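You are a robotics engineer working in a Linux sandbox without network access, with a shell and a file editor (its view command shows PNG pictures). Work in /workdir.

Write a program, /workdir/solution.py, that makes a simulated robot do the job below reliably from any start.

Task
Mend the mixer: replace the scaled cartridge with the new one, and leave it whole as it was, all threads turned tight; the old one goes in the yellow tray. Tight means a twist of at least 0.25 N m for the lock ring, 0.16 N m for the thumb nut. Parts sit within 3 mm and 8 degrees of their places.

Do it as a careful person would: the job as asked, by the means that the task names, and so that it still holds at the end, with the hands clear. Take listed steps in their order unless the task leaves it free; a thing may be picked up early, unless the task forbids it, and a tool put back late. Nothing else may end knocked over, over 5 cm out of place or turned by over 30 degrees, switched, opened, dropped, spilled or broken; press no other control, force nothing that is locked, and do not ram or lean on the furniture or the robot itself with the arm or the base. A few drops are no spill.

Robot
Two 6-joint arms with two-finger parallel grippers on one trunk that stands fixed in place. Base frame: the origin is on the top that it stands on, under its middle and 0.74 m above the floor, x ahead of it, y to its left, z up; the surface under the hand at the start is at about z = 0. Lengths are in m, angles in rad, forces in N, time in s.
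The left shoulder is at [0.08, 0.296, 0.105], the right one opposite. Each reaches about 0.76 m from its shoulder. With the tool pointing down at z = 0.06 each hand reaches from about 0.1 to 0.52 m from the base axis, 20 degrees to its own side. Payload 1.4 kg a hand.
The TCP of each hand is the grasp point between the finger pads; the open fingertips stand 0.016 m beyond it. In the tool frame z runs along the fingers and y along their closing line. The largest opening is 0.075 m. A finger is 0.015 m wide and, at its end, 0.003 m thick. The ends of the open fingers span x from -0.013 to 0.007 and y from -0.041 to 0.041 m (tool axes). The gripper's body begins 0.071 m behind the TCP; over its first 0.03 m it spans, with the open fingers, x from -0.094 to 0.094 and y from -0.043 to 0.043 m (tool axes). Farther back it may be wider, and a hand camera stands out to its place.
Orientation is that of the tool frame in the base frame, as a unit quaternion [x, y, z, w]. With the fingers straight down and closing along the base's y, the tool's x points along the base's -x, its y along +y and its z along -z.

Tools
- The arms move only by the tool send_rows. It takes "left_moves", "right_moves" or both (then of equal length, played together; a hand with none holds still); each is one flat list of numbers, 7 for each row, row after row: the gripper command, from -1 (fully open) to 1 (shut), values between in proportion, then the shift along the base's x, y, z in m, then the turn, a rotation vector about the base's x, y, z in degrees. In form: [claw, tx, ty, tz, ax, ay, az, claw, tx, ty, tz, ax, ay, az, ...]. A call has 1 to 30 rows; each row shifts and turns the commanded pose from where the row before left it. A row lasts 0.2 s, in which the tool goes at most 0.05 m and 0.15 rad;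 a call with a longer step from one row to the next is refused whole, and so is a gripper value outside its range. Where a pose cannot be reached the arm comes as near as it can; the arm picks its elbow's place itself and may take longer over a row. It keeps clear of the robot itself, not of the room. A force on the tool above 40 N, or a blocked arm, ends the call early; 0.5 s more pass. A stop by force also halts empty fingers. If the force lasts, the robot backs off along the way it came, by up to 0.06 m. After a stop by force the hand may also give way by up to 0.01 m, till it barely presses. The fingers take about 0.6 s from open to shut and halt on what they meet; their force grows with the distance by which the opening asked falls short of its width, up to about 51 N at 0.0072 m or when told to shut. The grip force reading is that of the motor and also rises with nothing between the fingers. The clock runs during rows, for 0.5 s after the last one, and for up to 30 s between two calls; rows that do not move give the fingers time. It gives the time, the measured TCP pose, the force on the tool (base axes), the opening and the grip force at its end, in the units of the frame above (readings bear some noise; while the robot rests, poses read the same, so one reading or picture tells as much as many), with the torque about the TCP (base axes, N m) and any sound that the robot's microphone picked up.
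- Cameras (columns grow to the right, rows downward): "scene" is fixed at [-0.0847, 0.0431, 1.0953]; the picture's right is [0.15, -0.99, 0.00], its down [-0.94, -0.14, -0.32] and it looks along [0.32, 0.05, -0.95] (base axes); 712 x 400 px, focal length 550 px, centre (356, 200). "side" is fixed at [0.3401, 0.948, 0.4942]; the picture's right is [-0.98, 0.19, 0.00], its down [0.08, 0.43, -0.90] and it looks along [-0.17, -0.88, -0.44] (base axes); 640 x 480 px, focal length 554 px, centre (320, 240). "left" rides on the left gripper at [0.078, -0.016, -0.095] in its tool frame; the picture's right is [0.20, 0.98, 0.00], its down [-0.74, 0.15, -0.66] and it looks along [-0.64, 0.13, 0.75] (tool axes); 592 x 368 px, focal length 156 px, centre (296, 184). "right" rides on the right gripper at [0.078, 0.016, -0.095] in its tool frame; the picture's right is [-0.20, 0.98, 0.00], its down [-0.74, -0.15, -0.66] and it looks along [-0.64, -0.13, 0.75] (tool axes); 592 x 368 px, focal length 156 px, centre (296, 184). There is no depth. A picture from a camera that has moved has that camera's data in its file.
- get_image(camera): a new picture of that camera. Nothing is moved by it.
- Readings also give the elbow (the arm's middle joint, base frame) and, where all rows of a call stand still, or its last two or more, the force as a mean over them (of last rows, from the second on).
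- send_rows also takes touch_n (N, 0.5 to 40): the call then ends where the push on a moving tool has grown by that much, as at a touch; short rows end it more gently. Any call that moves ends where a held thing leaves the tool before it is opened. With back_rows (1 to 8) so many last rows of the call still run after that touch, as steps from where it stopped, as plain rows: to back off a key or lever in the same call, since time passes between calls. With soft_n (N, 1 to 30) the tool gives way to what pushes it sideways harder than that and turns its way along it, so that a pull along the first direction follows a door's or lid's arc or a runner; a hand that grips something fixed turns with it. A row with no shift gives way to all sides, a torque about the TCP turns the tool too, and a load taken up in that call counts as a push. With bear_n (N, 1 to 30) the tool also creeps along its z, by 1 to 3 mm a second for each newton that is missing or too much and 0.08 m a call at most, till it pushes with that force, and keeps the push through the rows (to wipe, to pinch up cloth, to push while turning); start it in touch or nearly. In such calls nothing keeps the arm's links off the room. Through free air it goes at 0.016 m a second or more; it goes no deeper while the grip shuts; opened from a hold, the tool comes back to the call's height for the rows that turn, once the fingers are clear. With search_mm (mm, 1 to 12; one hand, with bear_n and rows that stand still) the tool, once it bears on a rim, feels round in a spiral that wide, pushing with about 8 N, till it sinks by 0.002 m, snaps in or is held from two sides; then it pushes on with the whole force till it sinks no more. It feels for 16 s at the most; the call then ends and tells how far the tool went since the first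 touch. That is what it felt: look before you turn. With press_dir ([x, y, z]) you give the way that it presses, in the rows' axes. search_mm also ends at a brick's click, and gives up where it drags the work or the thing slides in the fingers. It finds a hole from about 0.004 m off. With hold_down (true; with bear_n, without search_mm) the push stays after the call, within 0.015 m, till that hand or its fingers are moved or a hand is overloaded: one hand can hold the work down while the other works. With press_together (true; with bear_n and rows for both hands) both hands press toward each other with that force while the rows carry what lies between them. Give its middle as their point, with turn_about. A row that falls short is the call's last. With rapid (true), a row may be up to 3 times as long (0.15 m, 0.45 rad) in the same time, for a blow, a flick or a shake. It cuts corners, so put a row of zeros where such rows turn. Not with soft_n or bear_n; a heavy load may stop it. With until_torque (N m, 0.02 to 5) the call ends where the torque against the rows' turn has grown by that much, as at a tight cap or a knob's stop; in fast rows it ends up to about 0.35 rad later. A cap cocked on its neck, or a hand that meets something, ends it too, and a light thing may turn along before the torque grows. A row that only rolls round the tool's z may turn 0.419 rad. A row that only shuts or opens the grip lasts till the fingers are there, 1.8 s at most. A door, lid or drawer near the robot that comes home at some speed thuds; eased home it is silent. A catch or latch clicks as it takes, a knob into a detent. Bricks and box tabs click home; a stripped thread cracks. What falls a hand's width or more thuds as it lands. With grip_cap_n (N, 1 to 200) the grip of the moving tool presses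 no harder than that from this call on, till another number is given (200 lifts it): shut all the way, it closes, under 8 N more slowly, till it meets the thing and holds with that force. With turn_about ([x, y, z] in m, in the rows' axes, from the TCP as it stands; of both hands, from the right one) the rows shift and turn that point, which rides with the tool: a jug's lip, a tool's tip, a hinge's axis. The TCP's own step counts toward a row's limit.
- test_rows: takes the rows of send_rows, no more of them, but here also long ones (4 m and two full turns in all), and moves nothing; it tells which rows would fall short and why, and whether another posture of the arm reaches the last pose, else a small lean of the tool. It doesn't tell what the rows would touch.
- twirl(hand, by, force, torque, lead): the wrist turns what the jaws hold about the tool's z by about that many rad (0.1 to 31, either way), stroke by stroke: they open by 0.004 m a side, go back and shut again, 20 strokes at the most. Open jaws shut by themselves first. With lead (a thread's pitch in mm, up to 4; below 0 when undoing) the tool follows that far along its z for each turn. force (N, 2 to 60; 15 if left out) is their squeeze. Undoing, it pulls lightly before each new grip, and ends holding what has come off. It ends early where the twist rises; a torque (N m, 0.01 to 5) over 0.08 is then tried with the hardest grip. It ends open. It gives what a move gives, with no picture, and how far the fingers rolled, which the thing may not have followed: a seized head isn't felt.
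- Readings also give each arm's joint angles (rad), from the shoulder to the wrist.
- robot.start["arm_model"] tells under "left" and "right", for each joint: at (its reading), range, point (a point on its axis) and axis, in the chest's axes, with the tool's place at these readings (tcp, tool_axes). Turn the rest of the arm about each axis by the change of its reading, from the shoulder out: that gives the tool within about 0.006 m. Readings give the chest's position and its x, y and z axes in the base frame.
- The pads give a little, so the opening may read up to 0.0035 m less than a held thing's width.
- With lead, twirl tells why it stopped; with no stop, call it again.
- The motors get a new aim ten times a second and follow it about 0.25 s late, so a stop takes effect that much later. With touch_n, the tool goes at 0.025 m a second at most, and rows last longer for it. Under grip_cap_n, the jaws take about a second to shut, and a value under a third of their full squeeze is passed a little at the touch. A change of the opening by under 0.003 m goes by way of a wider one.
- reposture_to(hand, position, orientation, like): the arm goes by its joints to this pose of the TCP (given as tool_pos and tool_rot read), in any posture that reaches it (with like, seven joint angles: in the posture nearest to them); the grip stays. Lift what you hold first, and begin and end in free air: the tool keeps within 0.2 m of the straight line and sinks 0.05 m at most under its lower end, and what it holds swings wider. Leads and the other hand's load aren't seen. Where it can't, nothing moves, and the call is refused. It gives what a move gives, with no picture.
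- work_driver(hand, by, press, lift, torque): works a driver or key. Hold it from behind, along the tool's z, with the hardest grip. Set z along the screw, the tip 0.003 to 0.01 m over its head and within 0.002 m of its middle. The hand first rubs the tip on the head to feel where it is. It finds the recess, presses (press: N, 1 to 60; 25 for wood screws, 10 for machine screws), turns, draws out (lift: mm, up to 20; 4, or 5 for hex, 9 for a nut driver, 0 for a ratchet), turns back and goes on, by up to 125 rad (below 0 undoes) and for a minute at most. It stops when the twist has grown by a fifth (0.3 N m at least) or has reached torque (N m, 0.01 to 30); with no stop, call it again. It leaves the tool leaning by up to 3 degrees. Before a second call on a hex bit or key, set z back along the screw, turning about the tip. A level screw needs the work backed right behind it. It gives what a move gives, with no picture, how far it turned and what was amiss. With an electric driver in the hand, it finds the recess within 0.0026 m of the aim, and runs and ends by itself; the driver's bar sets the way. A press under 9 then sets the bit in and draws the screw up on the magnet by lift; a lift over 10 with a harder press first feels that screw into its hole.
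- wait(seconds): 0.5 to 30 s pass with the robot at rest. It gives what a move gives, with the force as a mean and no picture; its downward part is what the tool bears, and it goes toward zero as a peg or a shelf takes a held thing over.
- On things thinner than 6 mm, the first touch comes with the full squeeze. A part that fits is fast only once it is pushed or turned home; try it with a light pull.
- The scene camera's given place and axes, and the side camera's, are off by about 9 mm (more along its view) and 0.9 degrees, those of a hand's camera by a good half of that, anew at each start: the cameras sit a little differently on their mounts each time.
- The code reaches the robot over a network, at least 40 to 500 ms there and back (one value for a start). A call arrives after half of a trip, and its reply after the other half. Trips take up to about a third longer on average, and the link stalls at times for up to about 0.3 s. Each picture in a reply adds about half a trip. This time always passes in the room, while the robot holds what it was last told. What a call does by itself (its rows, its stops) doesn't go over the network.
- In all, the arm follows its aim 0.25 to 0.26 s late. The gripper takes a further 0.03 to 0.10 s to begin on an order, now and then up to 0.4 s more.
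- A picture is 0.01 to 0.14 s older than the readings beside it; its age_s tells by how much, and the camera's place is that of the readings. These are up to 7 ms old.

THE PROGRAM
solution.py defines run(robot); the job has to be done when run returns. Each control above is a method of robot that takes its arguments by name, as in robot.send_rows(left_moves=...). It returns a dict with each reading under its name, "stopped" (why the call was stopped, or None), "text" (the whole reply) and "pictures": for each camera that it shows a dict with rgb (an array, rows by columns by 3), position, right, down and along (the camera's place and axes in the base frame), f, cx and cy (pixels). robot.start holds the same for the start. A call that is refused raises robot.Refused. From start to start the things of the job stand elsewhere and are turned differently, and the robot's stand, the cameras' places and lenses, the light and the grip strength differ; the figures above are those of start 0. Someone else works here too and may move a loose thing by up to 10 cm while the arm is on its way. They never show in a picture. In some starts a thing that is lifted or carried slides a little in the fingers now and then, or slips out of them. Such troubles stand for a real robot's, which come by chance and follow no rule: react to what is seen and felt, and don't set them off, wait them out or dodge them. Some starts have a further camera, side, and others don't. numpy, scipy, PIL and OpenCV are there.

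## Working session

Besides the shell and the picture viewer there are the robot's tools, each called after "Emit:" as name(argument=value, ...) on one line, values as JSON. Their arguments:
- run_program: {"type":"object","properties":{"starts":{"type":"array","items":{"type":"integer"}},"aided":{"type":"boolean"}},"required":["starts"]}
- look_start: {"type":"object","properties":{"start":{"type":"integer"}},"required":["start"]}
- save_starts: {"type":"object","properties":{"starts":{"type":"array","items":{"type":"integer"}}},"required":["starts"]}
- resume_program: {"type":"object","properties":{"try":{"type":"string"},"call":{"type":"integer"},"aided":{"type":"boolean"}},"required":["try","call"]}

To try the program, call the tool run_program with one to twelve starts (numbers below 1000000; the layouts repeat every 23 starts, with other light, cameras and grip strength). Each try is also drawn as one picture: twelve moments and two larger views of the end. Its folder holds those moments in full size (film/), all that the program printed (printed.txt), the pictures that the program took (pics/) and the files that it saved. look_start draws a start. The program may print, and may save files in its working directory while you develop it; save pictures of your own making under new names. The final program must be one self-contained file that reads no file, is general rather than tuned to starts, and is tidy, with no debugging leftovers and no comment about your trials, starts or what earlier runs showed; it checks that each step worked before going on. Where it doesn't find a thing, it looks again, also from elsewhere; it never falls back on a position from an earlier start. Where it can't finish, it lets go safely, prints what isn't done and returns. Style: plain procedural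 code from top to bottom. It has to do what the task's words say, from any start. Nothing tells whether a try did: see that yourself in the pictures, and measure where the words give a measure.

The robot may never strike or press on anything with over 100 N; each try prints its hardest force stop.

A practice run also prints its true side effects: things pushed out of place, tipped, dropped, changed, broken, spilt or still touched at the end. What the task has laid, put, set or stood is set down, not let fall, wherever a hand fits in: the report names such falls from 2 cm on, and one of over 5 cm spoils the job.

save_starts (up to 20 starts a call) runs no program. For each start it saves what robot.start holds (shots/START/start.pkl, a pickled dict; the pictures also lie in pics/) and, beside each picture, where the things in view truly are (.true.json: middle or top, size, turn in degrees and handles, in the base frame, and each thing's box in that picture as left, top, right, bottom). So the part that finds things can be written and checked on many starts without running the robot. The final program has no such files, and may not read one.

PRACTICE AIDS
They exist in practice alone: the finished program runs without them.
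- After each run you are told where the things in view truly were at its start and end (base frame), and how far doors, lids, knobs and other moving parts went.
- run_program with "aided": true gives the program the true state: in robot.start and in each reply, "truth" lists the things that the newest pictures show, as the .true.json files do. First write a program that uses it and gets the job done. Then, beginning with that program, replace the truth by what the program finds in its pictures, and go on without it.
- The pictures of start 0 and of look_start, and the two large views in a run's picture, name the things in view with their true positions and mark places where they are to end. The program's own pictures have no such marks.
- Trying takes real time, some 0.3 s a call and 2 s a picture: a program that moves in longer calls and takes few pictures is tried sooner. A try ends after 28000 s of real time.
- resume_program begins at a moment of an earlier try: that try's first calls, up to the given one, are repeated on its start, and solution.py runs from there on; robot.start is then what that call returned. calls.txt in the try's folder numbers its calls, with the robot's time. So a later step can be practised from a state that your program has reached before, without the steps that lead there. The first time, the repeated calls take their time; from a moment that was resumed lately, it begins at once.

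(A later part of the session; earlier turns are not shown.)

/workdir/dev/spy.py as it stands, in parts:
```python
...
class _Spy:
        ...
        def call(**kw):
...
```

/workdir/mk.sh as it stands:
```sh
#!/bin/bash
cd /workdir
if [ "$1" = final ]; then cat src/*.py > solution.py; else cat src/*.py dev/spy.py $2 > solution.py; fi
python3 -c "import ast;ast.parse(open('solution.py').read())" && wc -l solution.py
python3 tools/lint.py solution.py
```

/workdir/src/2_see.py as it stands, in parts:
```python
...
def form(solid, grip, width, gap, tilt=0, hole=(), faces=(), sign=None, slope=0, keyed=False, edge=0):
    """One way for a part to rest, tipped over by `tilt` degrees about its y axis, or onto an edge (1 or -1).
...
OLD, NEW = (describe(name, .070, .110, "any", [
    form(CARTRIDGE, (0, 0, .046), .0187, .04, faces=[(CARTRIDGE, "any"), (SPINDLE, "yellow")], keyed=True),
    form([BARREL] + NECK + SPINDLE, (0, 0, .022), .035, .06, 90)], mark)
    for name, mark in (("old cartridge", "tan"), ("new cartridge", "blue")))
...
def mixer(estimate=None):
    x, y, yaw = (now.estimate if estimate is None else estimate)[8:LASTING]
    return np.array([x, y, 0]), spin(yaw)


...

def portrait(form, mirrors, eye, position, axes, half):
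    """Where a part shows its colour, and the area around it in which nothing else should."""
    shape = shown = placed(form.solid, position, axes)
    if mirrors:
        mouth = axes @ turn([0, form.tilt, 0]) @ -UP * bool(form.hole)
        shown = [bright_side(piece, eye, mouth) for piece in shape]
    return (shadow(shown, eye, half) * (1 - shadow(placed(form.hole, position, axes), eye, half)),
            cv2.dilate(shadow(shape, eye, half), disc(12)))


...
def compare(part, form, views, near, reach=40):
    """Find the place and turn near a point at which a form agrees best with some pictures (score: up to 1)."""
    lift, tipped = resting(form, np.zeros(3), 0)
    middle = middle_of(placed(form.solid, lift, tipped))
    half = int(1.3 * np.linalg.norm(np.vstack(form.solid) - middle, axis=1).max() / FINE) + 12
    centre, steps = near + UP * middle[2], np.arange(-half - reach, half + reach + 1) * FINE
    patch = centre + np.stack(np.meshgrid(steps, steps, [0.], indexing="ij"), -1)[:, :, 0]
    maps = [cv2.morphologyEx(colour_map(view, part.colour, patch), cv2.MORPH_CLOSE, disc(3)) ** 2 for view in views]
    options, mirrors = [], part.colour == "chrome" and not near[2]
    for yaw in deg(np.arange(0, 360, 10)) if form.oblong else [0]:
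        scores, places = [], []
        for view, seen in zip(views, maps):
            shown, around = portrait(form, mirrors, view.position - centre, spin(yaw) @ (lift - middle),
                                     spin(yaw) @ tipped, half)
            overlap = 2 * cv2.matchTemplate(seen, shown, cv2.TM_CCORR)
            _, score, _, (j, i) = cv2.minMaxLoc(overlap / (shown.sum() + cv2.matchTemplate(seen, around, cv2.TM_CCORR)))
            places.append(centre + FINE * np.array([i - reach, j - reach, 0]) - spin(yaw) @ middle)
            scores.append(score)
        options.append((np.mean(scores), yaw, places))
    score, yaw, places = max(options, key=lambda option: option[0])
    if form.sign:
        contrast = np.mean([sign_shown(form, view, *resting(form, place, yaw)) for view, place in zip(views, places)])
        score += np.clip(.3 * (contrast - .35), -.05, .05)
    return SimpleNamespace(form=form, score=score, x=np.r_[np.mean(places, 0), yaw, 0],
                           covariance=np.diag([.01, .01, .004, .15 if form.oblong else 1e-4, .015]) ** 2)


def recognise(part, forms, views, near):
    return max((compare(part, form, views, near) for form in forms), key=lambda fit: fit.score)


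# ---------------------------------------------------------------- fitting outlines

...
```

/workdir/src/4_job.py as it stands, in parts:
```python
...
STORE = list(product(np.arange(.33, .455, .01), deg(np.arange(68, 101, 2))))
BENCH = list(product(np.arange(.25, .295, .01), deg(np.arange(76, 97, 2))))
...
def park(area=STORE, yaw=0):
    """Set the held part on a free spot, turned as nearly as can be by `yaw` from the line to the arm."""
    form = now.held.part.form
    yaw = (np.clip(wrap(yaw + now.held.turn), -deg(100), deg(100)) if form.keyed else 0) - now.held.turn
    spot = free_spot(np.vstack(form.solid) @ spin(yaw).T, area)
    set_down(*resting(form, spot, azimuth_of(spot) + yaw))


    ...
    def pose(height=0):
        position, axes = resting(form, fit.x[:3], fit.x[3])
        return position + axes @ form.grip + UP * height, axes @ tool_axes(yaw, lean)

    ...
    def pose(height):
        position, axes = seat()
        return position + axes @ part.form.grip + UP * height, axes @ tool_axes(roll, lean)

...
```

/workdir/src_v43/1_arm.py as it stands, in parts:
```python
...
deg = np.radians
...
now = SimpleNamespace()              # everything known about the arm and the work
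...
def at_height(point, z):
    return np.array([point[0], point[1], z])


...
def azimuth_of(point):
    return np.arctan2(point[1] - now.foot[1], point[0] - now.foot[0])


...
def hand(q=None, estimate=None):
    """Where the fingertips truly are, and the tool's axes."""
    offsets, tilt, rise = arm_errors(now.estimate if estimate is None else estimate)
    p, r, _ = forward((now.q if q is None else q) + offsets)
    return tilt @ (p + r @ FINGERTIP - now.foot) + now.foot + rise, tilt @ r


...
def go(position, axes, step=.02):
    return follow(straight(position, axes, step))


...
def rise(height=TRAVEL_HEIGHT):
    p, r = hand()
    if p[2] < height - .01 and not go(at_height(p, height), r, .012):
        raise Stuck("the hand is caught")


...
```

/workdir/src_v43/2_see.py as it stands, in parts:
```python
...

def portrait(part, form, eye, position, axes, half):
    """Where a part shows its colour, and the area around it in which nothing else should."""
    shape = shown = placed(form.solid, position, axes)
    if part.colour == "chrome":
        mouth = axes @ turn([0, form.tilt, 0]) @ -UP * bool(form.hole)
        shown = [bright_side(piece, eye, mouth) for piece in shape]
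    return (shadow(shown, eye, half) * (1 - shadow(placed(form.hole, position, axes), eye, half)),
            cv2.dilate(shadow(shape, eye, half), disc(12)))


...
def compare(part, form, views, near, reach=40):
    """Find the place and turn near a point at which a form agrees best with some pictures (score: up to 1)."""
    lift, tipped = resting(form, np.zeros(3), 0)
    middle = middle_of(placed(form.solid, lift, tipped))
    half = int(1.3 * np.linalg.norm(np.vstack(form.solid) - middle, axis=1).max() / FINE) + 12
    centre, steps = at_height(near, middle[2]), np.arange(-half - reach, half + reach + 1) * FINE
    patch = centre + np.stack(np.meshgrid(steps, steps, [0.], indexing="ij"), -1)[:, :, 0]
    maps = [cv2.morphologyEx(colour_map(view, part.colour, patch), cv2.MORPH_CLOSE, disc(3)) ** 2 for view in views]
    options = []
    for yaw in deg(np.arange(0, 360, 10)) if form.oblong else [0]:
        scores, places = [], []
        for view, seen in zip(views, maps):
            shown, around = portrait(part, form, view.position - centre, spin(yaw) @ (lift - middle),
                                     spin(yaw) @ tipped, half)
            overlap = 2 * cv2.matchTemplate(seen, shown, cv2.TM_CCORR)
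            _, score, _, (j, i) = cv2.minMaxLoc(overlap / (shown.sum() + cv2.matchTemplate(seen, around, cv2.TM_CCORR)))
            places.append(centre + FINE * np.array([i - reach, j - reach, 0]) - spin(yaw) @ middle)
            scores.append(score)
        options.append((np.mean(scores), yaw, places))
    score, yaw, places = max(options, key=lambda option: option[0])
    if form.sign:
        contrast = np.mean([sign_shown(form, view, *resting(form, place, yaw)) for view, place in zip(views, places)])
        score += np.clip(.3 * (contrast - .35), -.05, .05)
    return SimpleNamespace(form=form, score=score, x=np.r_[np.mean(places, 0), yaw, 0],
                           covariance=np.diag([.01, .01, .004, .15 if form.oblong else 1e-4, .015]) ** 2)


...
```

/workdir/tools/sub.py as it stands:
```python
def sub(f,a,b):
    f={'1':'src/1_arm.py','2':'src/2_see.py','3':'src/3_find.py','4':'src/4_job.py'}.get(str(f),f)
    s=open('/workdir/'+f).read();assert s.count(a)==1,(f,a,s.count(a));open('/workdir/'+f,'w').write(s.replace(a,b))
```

```bash
cd /workdir && cat src/3_find.py
```

```text
# ---------------------------------------------------------------- finding the mixer

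def station(azimuth, radius=TRAVEL_RADIUS):
    """A pose to look at the table from, clear of everything on it."""
    azimuth = np.clip(azimuth, deg(-58), deg(110))
    return around_arm(radius, azimuth, TRAVEL_HEIGHT), tool_axes(azimuth)


def calibrate_camera():
    """Find how the camera sits on the hand from the outlines of the fingers."""
    shots = []
    for width in (.03, FULL_OPENING):
        grip(width)
        shots.append((take_picture(), opening()))
    roots = [box((-.06, .01), (-.07, .07), (-.07, -.047))]
    fit = fit_outline(lambda x: [(view_from(picture, np.zeros(3), np.eye(3), roots, x), fingers(width), "dark")
                                 for picture, width in shots],
                      np.zeros(6), np.diag([.004] * 3 + [.005] * 3) ** 2, (14, 10, 6, 3, 2, 1.5))
    if fit.share > .5:
        now.mount = fit.x
    return fit.share > .5


def locate(picture=None, reaches=(6, 3, 2, 1.5), share=.4):
    """Improve the estimate of the arm's errors and the mixer's place from the outline of its plate."""
    picture, own = picture or take_picture(), in_hand()

    def scene(x):
        pose = hand(estimate=x)
        return [(view_from(picture, *pose, placed(own, *pose) + on_plate(x)), placed([PLATE], *mixer(x)), "white")]

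    covariance = np.diag(ESTIMATE_SPREAD ** 2)
    covariance[:LASTING, :LASTING] = now.covariance[:LASTING, :LASTING]
    fit = fit_outline(scene, np.r_[now.estimate[:LASTING], np.zeros(6)], covariance, reaches)
    good = fit.count > 40 and fit.share > share
    if good:
        now.estimate, now.covariance = fit.x, fit.covariance
    return good


def spot_mixer():
    """Look for the white plate in one picture."""
    view, yaws = look(), deg(np.arange(-40, 41, 5))
    white = colour_map(view, "white", GRID + UP * PLATE_TOP)
    scores = [likeness(white, white, placed([PLATE], np.zeros(3), spin(yaw))) - (distances(now.foot) > .45)
              for yaw in yaws]
    for score, place, which in peaks(scores, 3):
        now.estimate[8:LASTING] = *place[:2], yaws[which]
        if score > .45 and locate(view, (20, 14, 8, 4, 2, 1.5), .7):
            return True
    return False


def find_mixer():
    for azimuth, radius in ((-28, .2), (-5, .26), (-50, .26), (-15, .17), (25, .22)):
        travel(*station(deg(azimuth), radius))
        if spot_mixer():
            break
    else:
        raise Stuck("the mixer is not to be seen")
    azimuth, seen = azimuth_of(mixer()[0]), 0
    for outward, sideways, roll, lean in ((-.02, 0, 0, 13), (-.04, -.06, 40, 18), (.02, 0, 0, 24),
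                                          (-.07, .12, -40, 18), (-.05, 0, 50, 18), (0, 0, -45, 16)):
        travel(mixer()[0] + spin(azimuth) @ [outward, sideways, .2], tool_axes(azimuth + deg(roll), deg(lean)))
        seen += locate(reaches=(10, 6, 3, 2, 1.5))
    if seen < 3:
        raise Stuck("the mixer's plate is not seen well enough")


def bearing(sightings, marks):
    """The turn about its axis at which a part's blue marks fit the pictures, and how they stand out.

    sightings: (view, the part's position)."""
    yaws = deg(np.arange(-180, 180))
    points = marks @ np.swapaxes(turn(UP * yaws[:, None]), 1, 2)
    score = np.zeros(len(yaws))
    for view, position in sightings:
        pixels = project(view, points + position)
        blue = np.maximum(sample(view.rgb, pixels) @ [0, -1.3, 1], 0).mean(1)
        shown = sample(cover(view, view.hidden, 1), pixels).max(1) == 0
        score += shown * np.maximum(blue - np.maximum(np.roll(blue, 16), np.roll(blue, -16)), 0)
    score = gaussian_filter1d(score, 3, mode="wrap")
    return yaws[score.argmax()], score.max()


# ---------------------------------------------------------------- finding things on the table

def floor_of(part):
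    """The height of what a part rests on: the table, or the mixer's plate if it has fallen there."""
    return PLATE_TOP * (part.place[0][2] > .015)


def known_things(but=None, floor=0):
    """The shapes of all that is known to stand on a floor, except for one part."""
    shapes = TRUNK + [piece + now.foot * [1, side, 1] for piece in ARM_BASE for side in (1, -1)] + on_plate()
    shapes += [] if floor else placed([PLATE[::9]], *mixer())
    shapes += placed(TRAY, *now.tray) if now.tray else []
    return sum((placed(part.form.solid, *part.place) for part in PARTS if part.place and part is not but), shapes)


def beyond_table(view):
    """Mask of what a picture shows past the table's edges."""
    table = coloured(view.rgb, "table") & (view.rgb[..., 1] > .4) & (cover(view, view.hidden, 2) == 0)
    table = cv2.morphologyEx(np.uint8(table), cv2.MORPH_OPEN, disc(2))
    rim = max(cv2.findContours(table, cv2.RETR_EXTERNAL, cv2.CHAIN_APPROX_SIMPLE)[0], key=cv2.contourArea)
    within = cv2.fillConvexPoly(np.zeros_like(table), cv2.convexHull(rim), 1)
    return (cv2.erode(within, disc(2)) | cover(view, MID_TABLE)) == 0


def bare_plate(view):
    """Mask of the plate where nothing lies on it. Every part is warmer or much bluer in tint."""
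    plate = placed([PLATE], *mixer())
    shown = view.rgb[cover(view, plate) > cover(view, view.hidden + on_plate())]
    red, blue, _ = hues(view.rgb / (np.median(shown, 0) if len(shown) else 1))
    return (cover(view, plate, 3) > 0) & (red - blue < .07) & (blue < .2)


def look_at(part):
    view = look(on_plate())
    return repainted(view, bare_plate(view)) if floor_of(part) else view


def barred_cells(view, points, known, ignored):
    """Where no part is to be sought: on large or half-seen things, out of reach, and where a search has failed."""
    unknown = sample(cover(view, known, 2) | ignored, project(view, points)) == 0
    strange = cv2.morphologyEx(np.uint8(unknown & (colour_map(view, "any", points) > .25)), cv2.MORPH_OPEN, disc(2))
    blobs = cv2.connectedComponents(strange)[1]
    barred = np.isin(blobs, blobs[cv2.erode(strange, disc(20)) > 0]) | (distances(now.foot) > .62)
    return np.any([barred] + [distances(spot) < .03 for spot in now.decoys], 0)


def search(part, forms, view, floor):
    """Look for a part in one picture, best near its last known place. Gives the best fit, or None."""
    ignored, known = bare_plate(view) if floor else beyond_table(view), known_things(part, floor)
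    view, body = repainted(view, ignored), part.forms[0].solid[:1]
    points = GRID + UP * (floor + .8 * top(body))
    barred, view = barred_cells(view, points, known, ignored), blinkered(view, known)
    if floor:
        barred |= relief(placed([PLATE], *mixer())) < 0
    own = cv2.morphologyEx(np.float32((colour_map(view, part.mark, points) > .6) & ~barred), cv2.MORPH_CLOSE, disc(8))
    doubt = distances(part.place[0]) / 4 if part.place else np.zeros(own.shape)
    scores = likeness(own, colour_map(view, "any", points), body) - doubt
    fits = [recognise(part, forms, [view], place + UP * floor) for score, place, _ in peaks([scores], 3) if score > .1]
    fits = [fit for fit in fits if fit.score > .65]
    return max(fits, key=lambda fit: fit.score - doubt[cells(fit.x[:3])], default=None)


def track(fit, view):
    """Improve x, y, z, turn and apparent size of an upright part from its outline. None if that is not there."""
    def scene(x):
        position, axes = resting(fit.form, x[:3], x[3])
        return [(view, placed(shape, position, axes * (1 + x[4])), colour) for shape, colour in fit.form.faces]

    if not fit.form.faces:
        return fit
    drift = np.diag([.001, .001, .0004, .005 * fit.form.oblong, .003]) ** 2
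    better = fit_outline(scene, fit.x, fit.covariance + drift, (6, 4, 2.5, 1.5))
    better.form = fit.form
    return better if better.share > .2 and better.count > 7 else None


def adopt(part, fit):
    part.form, part.place = fit.form, resting(fit.form, fit.x[:3], fit.x[3])


def find(part, forms):
    """Look for a part from where it should be in view, then from all around, near and far."""
    first = azimuth_of(part.place[0]) if part.place else deg(-55)
    around = sorted(deg([-55, -20, 20, 60, 100]), key=lambda azimuth: abs(azimuth - first))
    for azimuth, radius in [(first, .25), (first + .4, .17), (first - .4, .17), *product(around, (.15, .28))]:
        travel(*station(azimuth, radius))
        view = look()
        fit = search(part, forms, view, 0) or search(part, forms, view, PLATE_TOP)
        if fit:
            return adopt(part, fit)
    now.decoys = []
    raise Mishap(f"the {part.name} is not to be seen")


def close_views(part, forms):
    """Up to three poses of the hand just over a part, which see it from different sides."""
    position, axes = part.place
    yaw, lean, _ = choose_grip(part)
    middle, lean = position + axes @ part.form.grip, np.clip(lean, LEAN, deg(29))
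    yaw = azimuth_of(middle) + np.clip(wrap(heading(axes) + yaw - azimuth_of(middle)), -deg(45), deg(45))
    turns = [tool_axes(yaw + side, lean) for side in deg([0, -60, 60])]
    heights, point = surroundings(part, .012), at_height(middle, max(top(form.solid) for form in forms) + .022)
    while point[2] < TRAVEL_HEIGHT - .02 and not all(clear(point, r, opening(), heights) for r in turns):
        point[2] += .02
    turns = [r for r in turns if clear(point, r, opening(), heights) and reachable(point, r)]
    return [(point, r) for r in turns or [tool_axes(azimuth_of(middle), max(lean, deg(21)))]]


def inspect(part, forms):
    """Find a part and look at it closely. Gives the fit of the best of these forms, or None if it has gone."""
    grip(max(form.gap for form in forms))
    find(part, forms)
    near = at_height(middle_of(placed(part.form.solid, *part.place)), floor_of(part))
    views, part.unsure = [], near[2] > 0
    now.decoys.append(near)
    for pose in close_views(part, forms):
        (swivel if views else travel)(*pose)
        views.append(look_at(part))
    fit = recognise(part, forms, [blinkered(view, known_things(part, near[2])) for view in views], near)
    if fit.score < .6:
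        return None
    now.decoys.pop()
    for view in views:
        fit = track(fit, view) or fit
    if fit.form is NEW.forms[0]:
        sightings = [(blinkered(view, placed(NECK + SPINDLE, fit.x[:3], np.eye(3))), (track(fit, view) or fit).x[:3])
                     for view in views]
        fit.x[3], blueness = bearing(sightings, box((-.0194, -.0184), (-.0008, .0008), (.035, .035)))
        fit.covariance[3, 3], part.unsure = deg(5) ** 2, part.unsure or blueness < .08
    adopt(part, fit)
    return fit


def see_tray():
    """Look for the tray in one picture, and note its place if it is there."""
    yellow, yaws = colour_map(look(on_plate()), "yellow", GRID + middle_of(TRAY)), deg(np.arange(0, 180, 10))
    scores = [likeness(yellow, yellow, placed(TRAY, np.zeros(3), spin(yaw))) - (distances(now.foot) > .72)
              for yaw in yaws]
    score, place, which = next(peaks(scores, 1))
    if score > .45:
        now.tray = place, spin(yaws[which])
    return score > .45


def find_tray():
    for azimuth in deg([-55, -35, -15, 15, 50]):
        travel(*station(azimuth))
        if see_tray():
            return
    raise Stuck("the yellow tray is not to be seen")


def free_spot(footprint, area):
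    """A place in an area with room around some points (their x pointing away from the arm)."""
    for azimuth, least in zip(deg([82, 96, 62, 82]), (.028, .028, .028, -1)):
        travel(*station(azimuth))
        free = cv2.medianBlur(np.uint8(colour_map(look(), "table", GRID) > .6), 5)
        room = cv2.distanceTransform(free * (relief(known_things()) < 0), cv2.DIST_L2, 5) * CELL
        spots, scores = [around_arm(radius, angle, 0) for radius, angle in area], []
        for spot in spots:
            space = np.minimum(room[cells(footprint @ spin(azimuth_of(spot)).T + spot)], .04)
            scores.append((4 * space.min() + space.mean()) / 5 - .04 * apart(spot, np.mean(spots, 0)))
        if max(scores) > least:
            return spots[np.argmax(scores)]


# ---------------------------------------------------------------- choosing a grip

LEANS = [LEAN, deg(21), deg(29), deg(37)]
UNFIT = 10


def surroundings(part, margin):
    """The height of all that the hand must keep clear of when it goes for a part, grown or shrunk by a margin."""
    resize = cv2.dilate if margin > 0 else cv2.erode
    return resize(relief(known_things(part, floor_of(part))), disc(round(abs(margin) / CELL))) + margin


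def clear(position, axes, gap, heights):
    edges = [piece[:8] + (piece[8:] - piece[:8]) * t for piece in fingers(gap) for t in np.linspace(0, 1, 6)]
    body = np.mgrid[-.1:.1:11j, -.06:.06:7j, -.15:-.085:3j].reshape(3, -1).T
    points = np.vstack(edges + [body]) @ axes.T + position
    return np.all(points[:, 2] > heights[cells(points)])


def lean_for_tray():
    point = now.tray[0] + OLD.forms[0].grip
    return next((lean for lean in LEANS if all(reachable(at_height(point, z), tool_axes(azimuth_of(point), lean))
                                               for z in (point[2], .12))), LEANS[-1])


def awkwardness(part, yaw, lean):
    """How ill a grip, given relative to the part, suits what comes next. UNFIT means that it needs another."""
    if part.form.tilt:
        return 0
    if part is OLD:
        return 0 if lean >= now.tray_lean else UNFIT
    roll = abs(wrap(heading(mixer()[1]) + yaw - azimuth_of(mixer()[0]))) * part.form.keyed
    return roll ** 2 if lean == LEAN and roll < deg(62) else UNFIT


def choose_grip(part):
    """The heading and lean of the hand relative to a part on the table, and the opening of its fingers."""
    form, (position, axes) = part.form, part.place
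    point, narrow, costs = position + axes @ form.grip, min(form.width + .013, form.gap), {}
    for cramped, gap, margin in ((0, form.gap, .01), (3, narrow, .004), (14, narrow, 0), (30, narrow, -.006)):
        heights = surroundings(part, margin)
        for yaw, lean in product(deg([0, 180] if form.oblong else np.arange(-180, 180, 10)), LEANS + [0, -LEAN]):
            r = axes @ tool_axes(yaw, lean)
            if clear(point, r, gap, heights):
                roll = wrap(heading(r) - azimuth_of(point))
                misses = sum(np.linalg.norm(turn_vector(r @ missed.T)) < deg(15) for missed in now.missed)
                costs.setdefault((yaw, lean, gap), roll ** 2 + 2 * abs(lean) + awkwardness(part, yaw, lean)
                                 + cramped + 2 * misses)
    for yaw, lean, gap in sorted(costs, key=costs.get):
        if reachable(point, axes @ tool_axes(yaw, lean)):
            return yaw, lean, gap
    raise Mishap(f"the {part.name} is out of reach")
```

```bash
cd /workdir && head -c 29000 src/4_job.py
```

```text
# ---------------------------------------------------------------- holding parts

# Where parts are kept, and where they are gripped anew, as distances and azimuths from the arm's foot.
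STORE = list(product(np.arange(.33, .455, .01), deg(np.arange(68, 101, 2))))
BENCH = list(product(np.arange(.25, .295, .01), deg(np.arange(76, 97, 2))))


def close_on(part, squeeze=FULL_GRIP, wider=.003):
    grip(0, squeeze)
    return -.003 < opening() - part.form.width < wider


def hold(part, position, axes):
    """Note that the fingers have a part that has this pose."""
    p, r = hand()
    if not part.form.keyed:
        axes = spin(heading(r))
    now.held = SimpleNamespace(part=part, width=opening(), position=r.T @ (position - p) * [1, 0, 1],
                               axes=r.T @ axes, turn=wrap(heading(r) - heading(axes)))
    part.place, now.missed, now.decoys = None, [], []


def holding(position, axes):
    """The pose of the hand that gives the held part this pose."""
    r = axes @ now.held.axes.T
    return position - r @ now.held.position, r


def held_pose():
    p, r = hand()
    return p + r @ now.held.position, r @ now.held.axes


def let_go(gap):
    now.held = None
    relax()
    grip(gap)
    rise()


def set_down(position, axes, move=travel):
    """Lower the held part until it stands, and leave it there."""
    part, (p, r) = now.held.part, holding(position, axes)
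    move(p + UP * .014, r)
    if not press_down(p, r):
        raise Stuck(f"there is nothing to set the {part.name} on")
    position, axes = held_pose()
    part.place = position, axes if part.form.keyed else np.eye(3)
    let_go(part.form.gap)


def park(area=STORE, yaw=0):
    """Set the held part on a free spot, turned as nearly as can be by `yaw` from the line to the arm."""
    form = now.held.part.form
    yaw = (np.clip(wrap(yaw + now.held.turn), -deg(100), deg(100)) if form.keyed else 0) - now.held.turn
    spot = free_spot(np.vstack(form.solid) @ spin(yaw).T, area)
    set_down(*resting(form, spot, azimuth_of(spot) + yaw))


def feel_table(fit, position, axes):
    """Touch the table beside a part. That tells its height, which pictures confuse with its distance."""
    if press_down(position, axes):
        relax()
        p, r = hand()
        height = (np.vstack(fingers(opening())) @ r.T + p)[:, 2].min() - .0015
        gain = fit.covariance[2] / (fit.covariance[2, 2] + .0004 ** 2)
        fit.x, fit.covariance = fit.x + gain * (height - fit.x[2]), fit.covariance - np.outer(gain, fit.covariance[2])


def take(part, fit):
    """Bring the open fingers around a part, watching it, and lift it. Gives the grip, or None."""
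    form, (yaw, lean, gap) = part.form, choose_grip(part)

    def pose(height=0):
        position, axes = resting(form, fit.x[:3], fit.x[3])
        return position + axes @ form.grip + UP * height, axes @ tool_axes(yaw, lean)

    if gap < opening() - .004:
        grip(gap)
    swivel(*pose(top(form.solid) + .015 - form.grip[2]))
    fit = track(fit, look_at(part)) or fit
    go(*pose(.003), .008)
    if top(form.solid) < .06:
        feel_table(fit, *pose())
    nudge(*pose(), 3)
    between_fingers = track(fit, look_at(part))
    adopt(part, between_fingers or fit)
    part.unsure |= not between_fingers
    if not close_on(part):
        now.missed.append(pose()[1])
        return let_go(gap)
    hold(part, *part.place)
    rise()
    return yaw, lean


def fetch(part):
    """Take an upright part from the table. If it is ill seen or gripped there, it goes by way of the bench."""
    for _ in range(5):
        fit = inspect(part, part.forms[:1])
        chosen = fit and take(part, fit)
        if chosen and awkwardness(part, *chosen) < UNFIT and not part.unsure:
            return
        if chosen:
            park(BENCH, -azimuth_of(mixer()[0]) * (part is NEW))
    raise Mishap(f"the {part.name} cannot be picked up")


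# ---------------------------------------------------------------- standing up what has fallen over

ACROSS = deg(-72)                    # from the line to the arm: the heading at which the wrist can swing farthest
SWING = deg([-38, 52])               # the leans between which the hand keeps off the table


def tumble(part):
    """Set the held part down and turn it upright, by a quarter turn with each new grip."""
    form = part.form
    spot = free_spot(np.outer(np.linspace(-.08, .13, 12), spin(ACROSS)[:, 0]), BENCH)
    yaw = azimuth_of(spot) + ACROSS
    first, last = (tool_axes(yaw, lean) for lean in (SWING if abs(now.held.turn) < 1 else SWING[::-1]))
    axes = spin(yaw - now.held.turn)
    p, r = holding(at_height(spot - axes @ form.grip, 0), axes)
    travel(p + UP * .014, r)
    press_down(p, r)
    now.held, part.place = None, held_pose()
    lift = UP * np.linalg.norm(np.vstack(form.solid) - form.grip, axis=1).max()
    for _ in range(round(form.tilt / deg(90))):
        relax()
        pivot = hand()[0] - hand()[1] @ PAD
        grip(form.width + .009)
        go(pivot + first @ PAD + UP * .005, first)
        nudge(pivot + first @ PAD, first, 2)
        if not close_on(part):
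            break
        go(pivot + first @ PAD + lift, first, .01)
        go(pivot + last @ PAD + lift, last)
        press_down(pivot + last @ PAD, last)
    let_go(form.gap)


def lay_flat(part):
    """Set down the handle, held on its edge, so far over that it settles on its underside."""
    spot = free_spot(lathe((.03, 0), (.07, 0)), STORE)
    set_down(spot + UP * .008, spin(azimuth_of(spot)) @ turn([0, -deg(55), 0]) @ spin(deg(90) * part.form.edge))


def stand_up(part):
    """Find a part that may have fallen over, and leave it upright."""
    for _ in range(6):
        fit = inspect(part, part.forms)
        if fit and not part.form.tilt:
            return
        if fit and take(part, fit):
            (lay_flat if part.form.edge else tumble)(part)
    raise Stuck(f"the {part.name} cannot be stood up")


# ---------------------------------------------------------------- working on the mixer

def centre(pose, tries=3):
    """Bring the hand to the pose that pose() gives, correcting by looks at the plate."""
    for _ in range(tries):
        locate()
        if apart(hand()[0], pose()[0]) < .0007 and abs(hand()[0][2] - pose()[0][2]) < .0015:
            return
        nudge(*pose())


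def in_mixer(height, yaw=0):
    base, axes = mixer()
    return base + UP * height, axes @ spin(yaw)


def rest_height(part):
    """The height of a part in the mixer before it is screwed down."""
    return part.seat + (part.thread.length if part.thread else 0)


def handle_turn():
    found, blueness = bearing([(look(), in_mixer(HANDLE.seat - .003)[0])], (DOTS[0] + DOTS[0].mean(0)) / 2)
    return wrap(found - heading(mixer()[1])) if blueness > .04 else 0


def grip_in_place(part, lean=LEAN, loose=False):
    """Grip a part on the mixer; a loose one may sit higher or askew. False if it is not there."""
    def seat():
        position, axes = in_mixer(rest_height(part), yaw)
        return position, axes @ turn([0, -DROOP * (part is HANDLE), 0])

    def pose(height):
        position, axes = seat()
        return position + axes @ part.form.grip + UP * height, axes @ tool_axes(roll, lean)

    yaw, roll = 0, 0 if part is HANDLE else azimuth_of(mixer()[0]) - heading(mixer()[1])
    grip(FULL_OPENING if loose else part.form.gap)
    travel(*pose(.03))
    locate()
    if part is HANDLE:
        yaw = np.clip(handle_turn(), -1, 1)
        go(*pose(.03))
    go(*pose(0), .008)
    centre(lambda: pose(0), 2)
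    if close_on(part, wider=.02 if loose else .003):
        hold(part, *seat())
    return bool(now.held)


def lift_off():
    p, r = hand()
    go(p + UP * .02, r, .004)
    rise()


def comes_off():
    """Pull lightly at what the fingers have; if it stays, ease back."""
    (p, r), width = hand(), opening()
    go(p + UP * .011, r, .006)
    if hand()[0][2] > p[2] + .005 and opening() > width - .003:
        return True
    if opening() > width - .003:
        go(p, r, .006)
    return False


def regrip(part, height, yaw, squeeze):
    """Open, turn the wrist back and grip a threaded part anew. Gives the point to turn about."""
    def point():
        return in_mixer(height)[0] + part.form.grip

    for _ in range(2):
        follow([part.form.gap] + arc(point(), heading(hand()[1]), yaw))
        centre(lambda: (point(), tool_axes(yaw)), 1)
        if close_on(part, squeeze):
            return point()
    part.place = mixer()
    now.fitted.remove(part)
    raise Mishap(f"the {part.name} is not on its thread")


def unscrew(part):
    thread, middle = part.thread, azimuth_of(mixer()[0])
    first, last = middle - thread.swing, middle + thread.swing
    grip(part.form.gap)
    travel(in_mixer(part.seat + .02)[0] + part.form.grip, tool_axes(middle))
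    locate()
    go(in_mixer(part.seat)[0] + part.form.grip, tool_axes(middle), .008)
    for turned in np.arange(0, 2 * thread.angle, 2 * thread.swing):
        height = part.seat + thread.length * min(turned / thread.angle, 1)
        follow(arc(regrip(part, height, first, FULL_GRIP), first, last))
        lift = in_mixer(height)[0] - hand()[0]
        if turned > thread.angle / 2 and comes_off():
            return hold(part, hand()[0] + lift, np.eye(3))
    raise Stuck(f"the {part.name} does not come off")


def take_off(part, lean=LEAN):
    if part.thread:
        unscrew(part)
    elif not grip_in_place(part, lean):
        raise Mishap(f"the {part.name} is not between the fingers")
    now.fitted.remove(part)
    lift_off()


def finds_slot():
    """Turn the cartridge to and fro under a light push until its lug drops into the slot or is felt in it."""
    position, axes = held_pose()
    for yaw in deg([4, -4, 8, -8, 13, -13, 20, -20]):
        p, r = holding(position - UP * .007, spin(yaw) @ axes)
        go(p, r)
        if held_pose()[0][2] < position[2] - .002:
            return press_down(p, r, p[2] - .012)
        if abs(twist()) > .42:
            return go(*holding(position, axes))
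    return False


def takes_thread(part):
    """Give the held part its first turn, and try it with a light pull."""
    held, now.held = now.held, None
    first = heading(hand()[1])
    follow(arc(hand()[0] - UP * .002, first, first - 2 * part.thread.swing))
    relax()
    loose = comes_off()
    now.held = held
    check_hold()
    return not loose


def is_seated(part):
    """Whether the held part, which has come to a stop, is in its place; it is helped over the last bit."""
    def excess():
        return held_pose()[0][2] - rest_height(part)

    if part is NEW and .002 < excess() < .014 and not finds_slot():
        return False
    if excess() < .008:
        press_down(*hand(), hand()[0][2] - .015, .014 if part is DOME else .009)
    relax()
    if part.thread:
        return excess() < .008 and takes_thread(part)
    return excess() < .0045


def lower_into_place(part):
    """Lower the held part onto its seat, trying a little to each side if it stops short."""
    yaw = 0 if part.form.keyed else azimuth_of(mixer()[0]) - heading(mixer()[1])
    yaw += part.thread.swing if part.thread else 0

    def pose(height):
        position, axes = holding(*in_mixer(height, yaw))
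        return position + spin(heading(axes)) @ [*shift, 0], axes

    shift, above = (0, 0), TRAVEL_HEIGHT - part.form.grip[2]
    travel(*pose(above))
    centre(lambda: pose(above - .012), 2)
    for shift in .0016 * np.array([(0, 0), (-1, 0), (1, 0), (0, -1), (0, 0), (0, 1), (-2, 0), (2, 0)]):
        go(*pose(part.entry), .006)
        centre(lambda: pose(part.entry))
        press_down(*pose(part.seat), pose(part.seat - .012)[0][2])
        if is_seated(part):
            return
        p, r = hand()
        go(at_height(p, max(p[2], pose(part.entry)[0][2]) + .006), r, .005)
    raise Mishap(f"the {part.name} does not go into its place")


def screw_down(part):
    """Turn a part down with a light grip that slips when it is snug, then tighten it with a hard one."""
    thread, middle = part.thread, azimuth_of(mixer()[0])
    first, last = middle + thread.swing, middle - thread.swing
    yaw, turned, idle = last, 2 * thread.swing, []
    while len(idle) < 6 or twist() < np.median(idle) + thread.snug:
        if turned > 1.6 * thread.angle:
            raise Stuck(f"the {part.name} does not come tight")
        if yaw < last + .01:
            yaw = first
            point = regrip(part, part.seat + thread.length * max(1 - turned / thread.angle, 0), yaw, thread.clutch)
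        step = min(yaw - last, deg(40))
        follow(arc(point - UP * .001, yaw, yaw - step))
        yaw, turned = yaw - step, turned + step
        idle.append(twist())
    for share in (1, .9, .8):
        relax()
        point = regrip(part, part.seat, middle + deg(25), FULL_GRIP)
        for yaw in np.arange(middle + deg(23), last, -deg(2)):
            follow(through([(point, tool_axes(yaw))]))
            if twist() > np.median(idle) + share * thread.tight:
                return
    raise Stuck(f"the {part.name} does not come tight")


def snap_home():
    """Press on the dome's top if it has not yet snapped on."""
    point, axes = in_mixer(DOME.seat + top(DOME_SHAPE))[0], tool_axes(azimuth_of(mixer()[0]))
    if "snap" not in now.heard:
        grip(.028)
        travel(point + UP * .012, axes)
        press_down(point, axes, point[2] - .006, .016)
        relax()
        if "snap" not in now.heard and hand()[0][2] > point[2] + .003:
            raise Mishap("the cover dome does not snap on")


# ---------------------------------------------------------------- the job

def remove(part):
    if part in now.fitted:
        take_off(part)
    else:
        fetch(part)
    park()


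def discard(part):
    """Take the old cartridge out and stand it in the tray."""
    find_tray()
    now.tray_lean = lean_for_tray()
    if part in now.fitted:
        take_off(part, now.tray_lean)
    else:
        fetch(part)
    for _ in range(4):
        before = now.tray[0]
        axes = spin(azimuth_of(before) - now.held.turn)
        travel(*holding(before + UP * .04, axes))
        if not see_tray():
            find_tray()
        elif apart(now.tray[0], before) < .03:
            return set_down((before + now.tray[0]) / 2 + UP * .004, axes, go)
    raise Mishap("the yellow tray is not where it was seen")


def put_on(part):
    fetch(part)
    now.heard = ""
    lower_into_place(part)
    now.held = None
    if part is DOME:
        let_go(part.form.gap)
        snap_home()
    now.fitted.append(part)
    if part.thread:
        screw_down(part)
    let_go(part.form.gap)


def straighten(part):
    """Turn the handle back over the spout if tightening the nut has dragged it along."""
    for _ in range(3):
        travel(in_mixer(TRAVEL_HEIGHT)[0] + mixer()[1] @ at_height(part.form.grip, 0), tool_axes(heading(mixer()[1])))
        locate()
        if abs(handle_turn()) < deg(4.5):
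            return
        if grip_in_place(part):
            go(*holding(held_pose()[0], spin(heading(mixer()[1]) - heading(held_pose()[1])) @ held_pose()[1]))
        let_go(part.form.gap)
    raise Stuck("the handle does not stay over the spout")


def recover(part):
    """After a mishap, leave the part upright on the table, unless it is still in its place."""
    if not now.held:
        at_mixer = apart(hand()[0], mixer()[0]) < .06
        let_go(FULL_OPENING)
        if part in now.fitted:
            return
        if at_mixer and not part.form.tilt:
            part.place = at_height(hand()[0], 0), np.eye(3)
            if not grip_in_place(part, loose=True):
                let_go(FULL_OPENING)
    if now.held:
        lift_off()
        park()
    stand_up(part)


def persist(step, part):
    """Do a step, and again after mishaps. False if they do not end."""
    for attempt in range(7):
        try:
            if attempt:
                recover(part)
            step(part)
            return True
        except Mishap as mishap:
            print(f"Mishap: {mishap}.")
    return False


def get_ready(robot):
    vars(now).update(robot=robot, estimate=ESTIMATE_START.copy(), covariance=np.diag(ESTIMATE_SPREAD ** 2),
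                     mount=np.zeros(6), claw=-1., squeeze=FULL_GRIP, held=None, heard="", tray=None, tray_lean=LEAN,
                     missed=[], decoys=[], fitted=[OLD, RING, COLLAR, DOME, HANDLE, NUT])
    for part in PARTS:
        part.form, part.place, part.unsure = part.forms[0], None, False
    read_model(robot.start)
    note_reading(robot.start)
    now.aim = now.q


def look_around():
    p, r = hand()
    go(at_height(p, .2), tool_axes(heading(r), deg(20)), .012)
    relax()
    reposture("right", [.2, -.44, .22], tool_axes(deg(-45), deg(20)))
    for azimuth in deg([70, 90, 50]):
        travel(*station(azimuth))
        if calibrate_camera():
            break
    find_mixer()
    find_tray()
    find(NEW, NEW.forms[:1])


def withdraw():
    """Put down whatever is still held, and move the open hand clear."""
    with suppress(Stuck, now.robot.Refused):
        if now.held:
            park()
    with suppress(Stuck, now.robot.Refused):
        if now.held:
            now.held = None
            press_down(*hand())
        let_go(FULL_OPENING)
        travel(*station(deg(70)))


def run(robot):
    steps = [(remove, part) for part in (NUT, HANDLE, DOME, COLLAR, RING)] + [(discard, OLD)]
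    steps += [(put_on, part) for part in (NEW, RING, COLLAR, DOME, HANDLE, NUT)] + [(straighten, HANDLE)]
    get_ready(robot)
    try:
        look_around()
        for step, part in list(steps):
            if persist(step, part):
                steps.remove((step, part))
            elif step is not discard or part in now.fitted or now.held:
                raise Stuck(f"too many mishaps with the {part.name}")
    except (Stuck, robot.Refused) as trouble:
        print(f"Stopped: {trouble}.")
    withdraw()
    undone = ", ".join(f"{step.__name__.replace('_', ' ')} the {part.name}" for step, part in steps)
    print(f"Not done: {undone}." if steps else "The mixer is mended.")
```

```bash
cd /workdir && tail -c +29001 src/4_job.py
```

```text
(no output)
```

```bash
cd /workdir && cat tools/sub.py && cat > /tmp/e1.py <<'EOF'
exec(open('/workdir/tools/sub.py').read())
sub(2, '''def portrait(form, mirrors, eye, position, axes, half):''', '''def portrait(part, form, eye, position, axes, half):''')
sub(2, '''    if mirrors:
''', '''    if part.colour == "chrome":
''')
sub(2, '''    options, mirrors = [], part.colour == "chrome" and not near[2]
''', '''    options = []
''')
sub(2, '''portrait(form, mirrors, view.position - centre,''', '''portrait(part, form, view.position - centre,''')
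sub(2, '''def recognise(part, forms, views, near):
    return max((compare(part, form, views, near) for form in forms), key=lambda fit: fit.score)
''', '''def recognise(part, forms, views, near):
    """The best fit of these forms. On the plate, where they look more alike, upright wins a close call."""
    fits = [compare(part, form, views, near) for form in forms]
    return max(fits, key=lambda fit: fit.score + .05 * (near[2] > 0 and not fit.form.tilt))
''')
sub(4, '''            park(BENCH, -azimuth_of(mixer()[0]) * (part is NEW))''', '''            park(BENCH if chosen[1] < deg(30) else STORE, -azimuth_of(mixer()[0]) * (part is NEW))''')
sub(1, '''    if p[2] < height - .01 and not go(at_height(p, height), r, .012):
''', '''    if p[2] < height - .01 and not go(at_height(p, height), r, .012) and hand()[0][2] < height - .02:
''')
sub(4, '''        now.missed.append(pose()[1])
''', '''        now.missed.append(pose()[1])
        now.decoys += [pose()[0]] * (len(now.missed) % 3 == 0)
''')
EOF
python3 /tmp/e1.py && ./mk.sh final && diff -r src_v43 src | head -250; cat dev/x9.py; cat dev/x3.py
```

```text
def sub(f,a,b):
    f={'1':'src/1_arm.py','2':'src/2_see.py','3':'src/3_find.py','4':'src/4_job.py'}.get(str(f),f)
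    s=open('/workdir/'+f).read();assert s.count(a)==1,(f,a,s.count(a));open('/workdir/'+f,'w').write(s.replace(a,b))
1610 solution.py
undefined: [] unused: []
diff -r src_v43/1_arm.py src/1_arm.py
308c308
<     if p[2] < height - .01 and not go(at_height(p, height), r, .012):
---
>     if p[2] < height - .01 and not go(at_height(p, height), r, .012) and hand()[0][2] < height - .02:
diff -r src_v43/2_see.py src/2_see.py
44c44
< TABLE = [box((-.06, .7), (-.3, .79), (0, 0))]
---
> MID_TABLE = [box((0, .7), (-.25, .72), (0, 0))]
49c49,50
< PLATE = box((-.0498, .0552), (-.085, .085), (.0008, .0228), .0074)
---
> PLATE_TOP = .0228
> PLATE = box((-.0498, .0552), (-.085, .085), (.0008, PLATE_TOP), .0074)
206a208,212
> def repainted(view, mask):
>     """The view with some pixels given the table's colour."""
>     return SimpleNamespace(**{**vars(view), "rgb": np.where(mask[..., None], np.float32(1), view.rgb)})
> 
> 
339c345
<     centre, steps = at_height(near, middle[2]), np.arange(-half - reach, half + reach + 1) * FINE
---
>     centre, steps = near + UP * middle[2], np.arange(-half - reach, half + reach + 1) * FINE
362c368,370
<     return max((compare(part, form, views, near) for form in forms), key=lambda fit: fit.score)
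---
>     """The best fit of these forms. On the plate, where they look more alike, upright wins a close call."""
>     fits = [compare(part, form, views, near) for form in forms]
>     return max(fits, key=lambda fit: fit.score + .05 * (near[2] > 0 and not fit.form.tilt))
diff -r src_v43/3_find.py src/3_find.py
46c46
<     white = colour_map(view, "white", GRID + UP * top([PLATE]))
---
>     white = colour_map(view, "white", GRID + UP * PLATE_TOP)
90,92c90,92
< def fixtures():
<     bases = [piece + now.foot * [1, side, 1] for piece in ARM_BASE for side in (1, -1)]
<     return TRUNK + bases + placed([PLATE[::9]], *mixer()) + on_plate()
---
> def floor_of(part):
>     """The height of what a part rests on: the table, or the mixer's plate if it has fallen there."""
>     return PLATE_TOP * (part.place[0][2] > .015)
95,97c95,100
< def loose_things(but=None):
<     shapes = [placed(part.form.solid, *part.place) for part in PARTS if part.place and part is not but]
<     return sum(shapes, placed(TRAY, *now.tray) if now.tray else [])
---
> def known_things(but=None, floor=0):
>     """The shapes of all that is known to stand on a floor, except for one part."""
>     shapes = TRUNK + [piece + now.foot * [1, side, 1] for piece in ARM_BASE for side in (1, -1)] + on_plate()
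>     shapes += [] if floor else placed([PLATE[::9]], *mixer())
>     shapes += placed(TRAY, *now.tray) if now.tray else []
>     return sum((placed(part.form.solid, *part.place) for part in PARTS if part.place and part is not but), shapes)
100,104c103,128
< def barred_cells(view, points, known):
<     """Where no part is to be sought: off the table, out of reach, and on large or half-seen things."""
<     inside, unknown = relief(TABLE) > -1, sample(cover(view, known, 2), project(view, points)) == 0
<     strange = np.uint8(inside & unknown & (colour_map(view, "any", points) > .25))
<     strange = cv2.morphologyEx(strange, cv2.MORPH_OPEN, disc(2))
---
> def beyond_table(view):
>     """Mask of what a picture shows past the table's edges."""
>     table = coloured(view.rgb, "table") & (view.rgb[..., 1] > .4) & (cover(view, view.hidden, 2) == 0)
>     table = cv2.morphologyEx(np.uint8(table), cv2.MORPH_OPEN, disc(2))
>     rim = max(cv2.findContours(table, cv2.RETR_EXTERNAL, cv2.CHAIN_APPROX_SIMPLE)[0], key=cv2.contourArea)
>     within = cv2.fillConvexPoly(np.zeros_like(table), cv2.convexHull(rim), 1)
>     return (cv2.erode(within, disc(2)) | cover(view, MID_TABLE)) == 0
> 
> 
> def bare_plate(view):
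>     """Mask of the plate where nothing lies on it. Every part is warmer or much bluer in tint."""
>     plate = placed([PLATE], *mixer())
>     shown = view.rgb[cover(view, plate) > cover(view, view.hidden + on_plate())]
>     red, blue, _ = hues(view.rgb / (np.median(shown, 0) if len(shown) else 1))
>     return (cover(view, plate, 3) > 0) & (red - blue < .07) & (blue < .2)
> 
> 
> def look_at(part):
>     view = look(on_plate())
>     return repainted(view, bare_plate(view)) if floor_of(part) else view
> 
> 
> def barred_cells(view, points, known, ignored):
>     """Where no part is to be sought: on large or half-seen things, out of reach, and where a search has failed."""
>     unknown = sample(cover(view, known, 2) | ignored, project(view, points)) == 0
>     strange = cv2.morphologyEx(np.uint8(unknown & (colour_map(view, "any", points) > .25)), cv2.MORPH_OPEN, disc(2))
106c130,131
<     return np.isin(blobs, blobs[cv2.erode(strange, disc(20)) > 0]) | ~inside | (distances(now.foot) > .62)
---
>     barred = np.isin(blobs, blobs[cv2.erode(strange, disc(20)) > 0]) | (distances(now.foot) > .62)
>     return np.any([barred] + [distances(spot) < .03 for spot in now.decoys], 0)
109c134
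< def search(part, forms):
---
> def search(part, forms, view, floor):
111,113c136,141
<     view, known, body = look(), fixtures() + loose_things(part), part.forms[0].solid[:1]
<     points = GRID + UP * .8 * top(body)
<     barred, view = barred_cells(view, points, known), blinkered(view, known)
---
>     ignored, known = bare_plate(view) if floor else beyond_table(view), known_things(part, floor)
>     view, body = repainted(view, ignored), part.forms[0].solid[:1]
>     points = GRID + UP * (floor + .8 * top(body))
>     barred, view = barred_cells(view, points, known, ignored), blinkered(view, known)
>     if floor:
>         barred |= relief(placed([PLATE], *mixer())) < 0
117c145
<     fits = [recognise(part, forms, [view], place) for score, place, _ in peaks([scores], 3) if score > .1]
---
>     fits = [recognise(part, forms, [view], place + UP * floor) for score, place, _ in peaks([scores], 3) if score > .1]
146c174,175
<         fit = search(part, forms)
---
>         view = look()
>         fit = search(part, forms, view, 0) or search(part, forms, view, PLATE_TOP)
148a178
>     now.decoys = []
170c200,202
<     views, part.unsure = [], False
---
>     near = at_height(middle_of(placed(part.form.solid, *part.place)), floor_of(part))
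>     views, part.unsure = [], near[2] > 0
>     now.decoys.append(near)
173,175c205,206
<         views.append(look(on_plate()))
<     others, near = fixtures() + loose_things(part), middle_of(placed(part.form.solid, *part.place))
<     fit = recognise(part, forms, [blinkered(view, others) for view in views], near)
---
>         views.append(look_at(part))
>     fit = recognise(part, forms, [blinkered(view, known_things(part, near[2])) for view in views], near)
177a209
>     now.decoys.pop()
184c216
<         fit.covariance[3, 3], part.unsure = deg(5) ** 2, blueness < .08
---
>         fit.covariance[3, 3], part.unsure = deg(5) ** 2, part.unsure or blueness < .08
213c245
<         room = cv2.distanceTransform(free * (relief(fixtures() + loose_things()) < 0), cv2.DIST_L2, 5) * CELL
---
>         room = cv2.distanceTransform(free * (relief(known_things()) < 0), cv2.DIST_L2, 5) * CELL
231c263
<     return resize(relief(fixtures() + loose_things(part)), disc(round(abs(margin) / CELL))) + margin
---
>     return resize(relief(known_things(part, floor_of(part))), disc(round(abs(margin) / CELL))) + margin
273c305
<     raise Stuck(f"the {part.name} is out of reach")
---
>     raise Mishap(f"the {part.name} is out of reach")
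diff -r src_v43/4_job.py src/4_job.py
22c22
<     part.place, now.missed = None, []
---
>     part.place, now.missed, now.decoys = None, [], []
83c83
<     fit = track(fit, look(on_plate())) or fit
---
>     fit = track(fit, look_at(part)) or fit
88c88
<     between_fingers = track(fit, look(on_plate()))
---
>     between_fingers = track(fit, look_at(part))
92a93
>         now.decoys += [pose()[0]] * (len(now.missed) % 3 == 0)
107c108
<             park(BENCH, -azimuth_of(mixer()[0]) * (part is NEW))
---
>             park(BENCH if chosen[1] < deg(30) else STORE, -azimuth_of(mixer()[0]) * (part is NEW))
456c457
<                      missed=[], fitted=[OLD, RING, COLLAR, DOME, HANDLE, NUT])
---
>                      missed=[], decoys=[], fitted=[OLD, RING, COLLAR, DOME, HANDLE, NUT])

# ---- experiment: drop each removed part over the plate
import random as _random
_X = dict(done=set())
_take_off0 = take_off
def take_off(part, *a):
    _take_off0(part, *a)
    if part.name in _X["done"] or part is HANDLE and _X["rng"].random() < .6: return
    _X["done"].add(part.name)
    u = _X["rng"].uniform
    spot = mixer()[0] + mixer()[1] @ [u(-.025, .03), _X["rng"].choice([1, 1, 1, -1]) * u(.05, .066), 0]
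    r = hand()[1]
    go(at_height(spot, TRAVEL_HEIGHT), r)
    heights, z = relief(known_things(part, PLATE_TOP)), TRAVEL_HEIGHT
    heights = cv2.dilate(heights, disc(3)) + .006
    while z - part.form.grip[2] > .05 and clear(at_height(spot, z - .01), r, opening() + .012, heights): z -= .01
    go(at_height(spot, z), r)
    _say("FORCED DROP", part.name, _mm((hand()[0] - mixer()[0]) @ mixer()[1]))
    held, now.held = now.held, None
    grip(opening() + .009)
    now.held, held.width = held, 1
    part.place, now.held = (at_height(hand()[0], 0), spin(heading(r))), None
    raise Mishap(f"the {part.name} was dropped")
def run(robot):
    _X["rng"] = _random.Random(int(1e6 * sum(robot.start["left_tool_pos"])) + 1)
    spy = _Spy(robot); _T["_m"] = at_height(_T["thumb nut"]["centre"], 0).round(2)
    try:
        get_ready(spy); look_around()
        for step, part in [(remove, p) for p in (NUT, HANDLE, DOME, COLLAR, RING)] + [(discard, OLD)]:
            _T["_last"], ok = part, False
            for attempt in range(3):
                try:
                    if attempt: recover(part)
                    step(part); ok = True; break
                except Stuck as m:
                    print("M", spy.n, m)
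                    if not isinstance(m, Mishap): break
            if not ok: print("LOST", part.name, _where(part)); part.place = None; let_go(FULL_OPENING); now.decoys = []
    except Exception: print(traceback.format_exc()[-900:])
    finally: pickle.dump(dict(start={k: v for k, v in robot.start.items() if k != "pictures"}, log=_LOG, end=_state()), open("log.pkl", "wb"))


# ---- experiment: forced slip-outs
import random as _random
_X = dict(left=None, done=set(), step=None)
_P = .6
_hold0 = hold
def hold(part, *a):
    _hold0(part, *a)
    _X["left"] = None
    if _X["step"] not in _X["done"]:
        _X["done"].add(_X["step"])
        if _X["rng"].random() < _P and _X["step"][0] != "straighten":
            _X["left"] = _X["rng"].randint(5, 26)
_persist0 = persist
def persist(step, part):
    _X["step"] = step.__name__, part.name
    return _persist0(step, part)
_send0 = send
def send(rows, **options):
    if _X["left"] is not None and now.held:
        if _X["left"] < len(rows) - 1:
            k, _X["left"] = _X["left"], None
            claw = 1 - 2 * min(opening() + .009, .075) / .075
            rest = (list(rows[k:k + 2]) + [[0] * 7] * 2)[:3]
            _say("FORCED DROP", now.held.part.name, "row", k)
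            print("FORCED", now.robot.n, now.held.part.name, end=" ")
            _send0(list(rows[:k]) + [[claw] + list(r[1:]) for r in rest[:2]] + [[claw] + [0] * 6] + [[1] + [0] * 6] * 3)
            now.aim = now.q
            _say("   at", _rel(), _mm(hand()[0]), opening())
            return False
        _X["left"] -= len(rows) - 1
    return _send0(rows, **options)
_run0 = run
def run(robot):
    _X["rng"] = _random.Random(int(1e6 * sum(robot.start["left_tool_pos"])) + _SEED)
    _run0(robot)
_SEED = 2
```

```bash
cd /workdir && rm -rf src_v45 && cp -r src src_v45 && cp solution.py final_v45.py && awk 'length>120' solution.py | wc -l
```

```text
0
```

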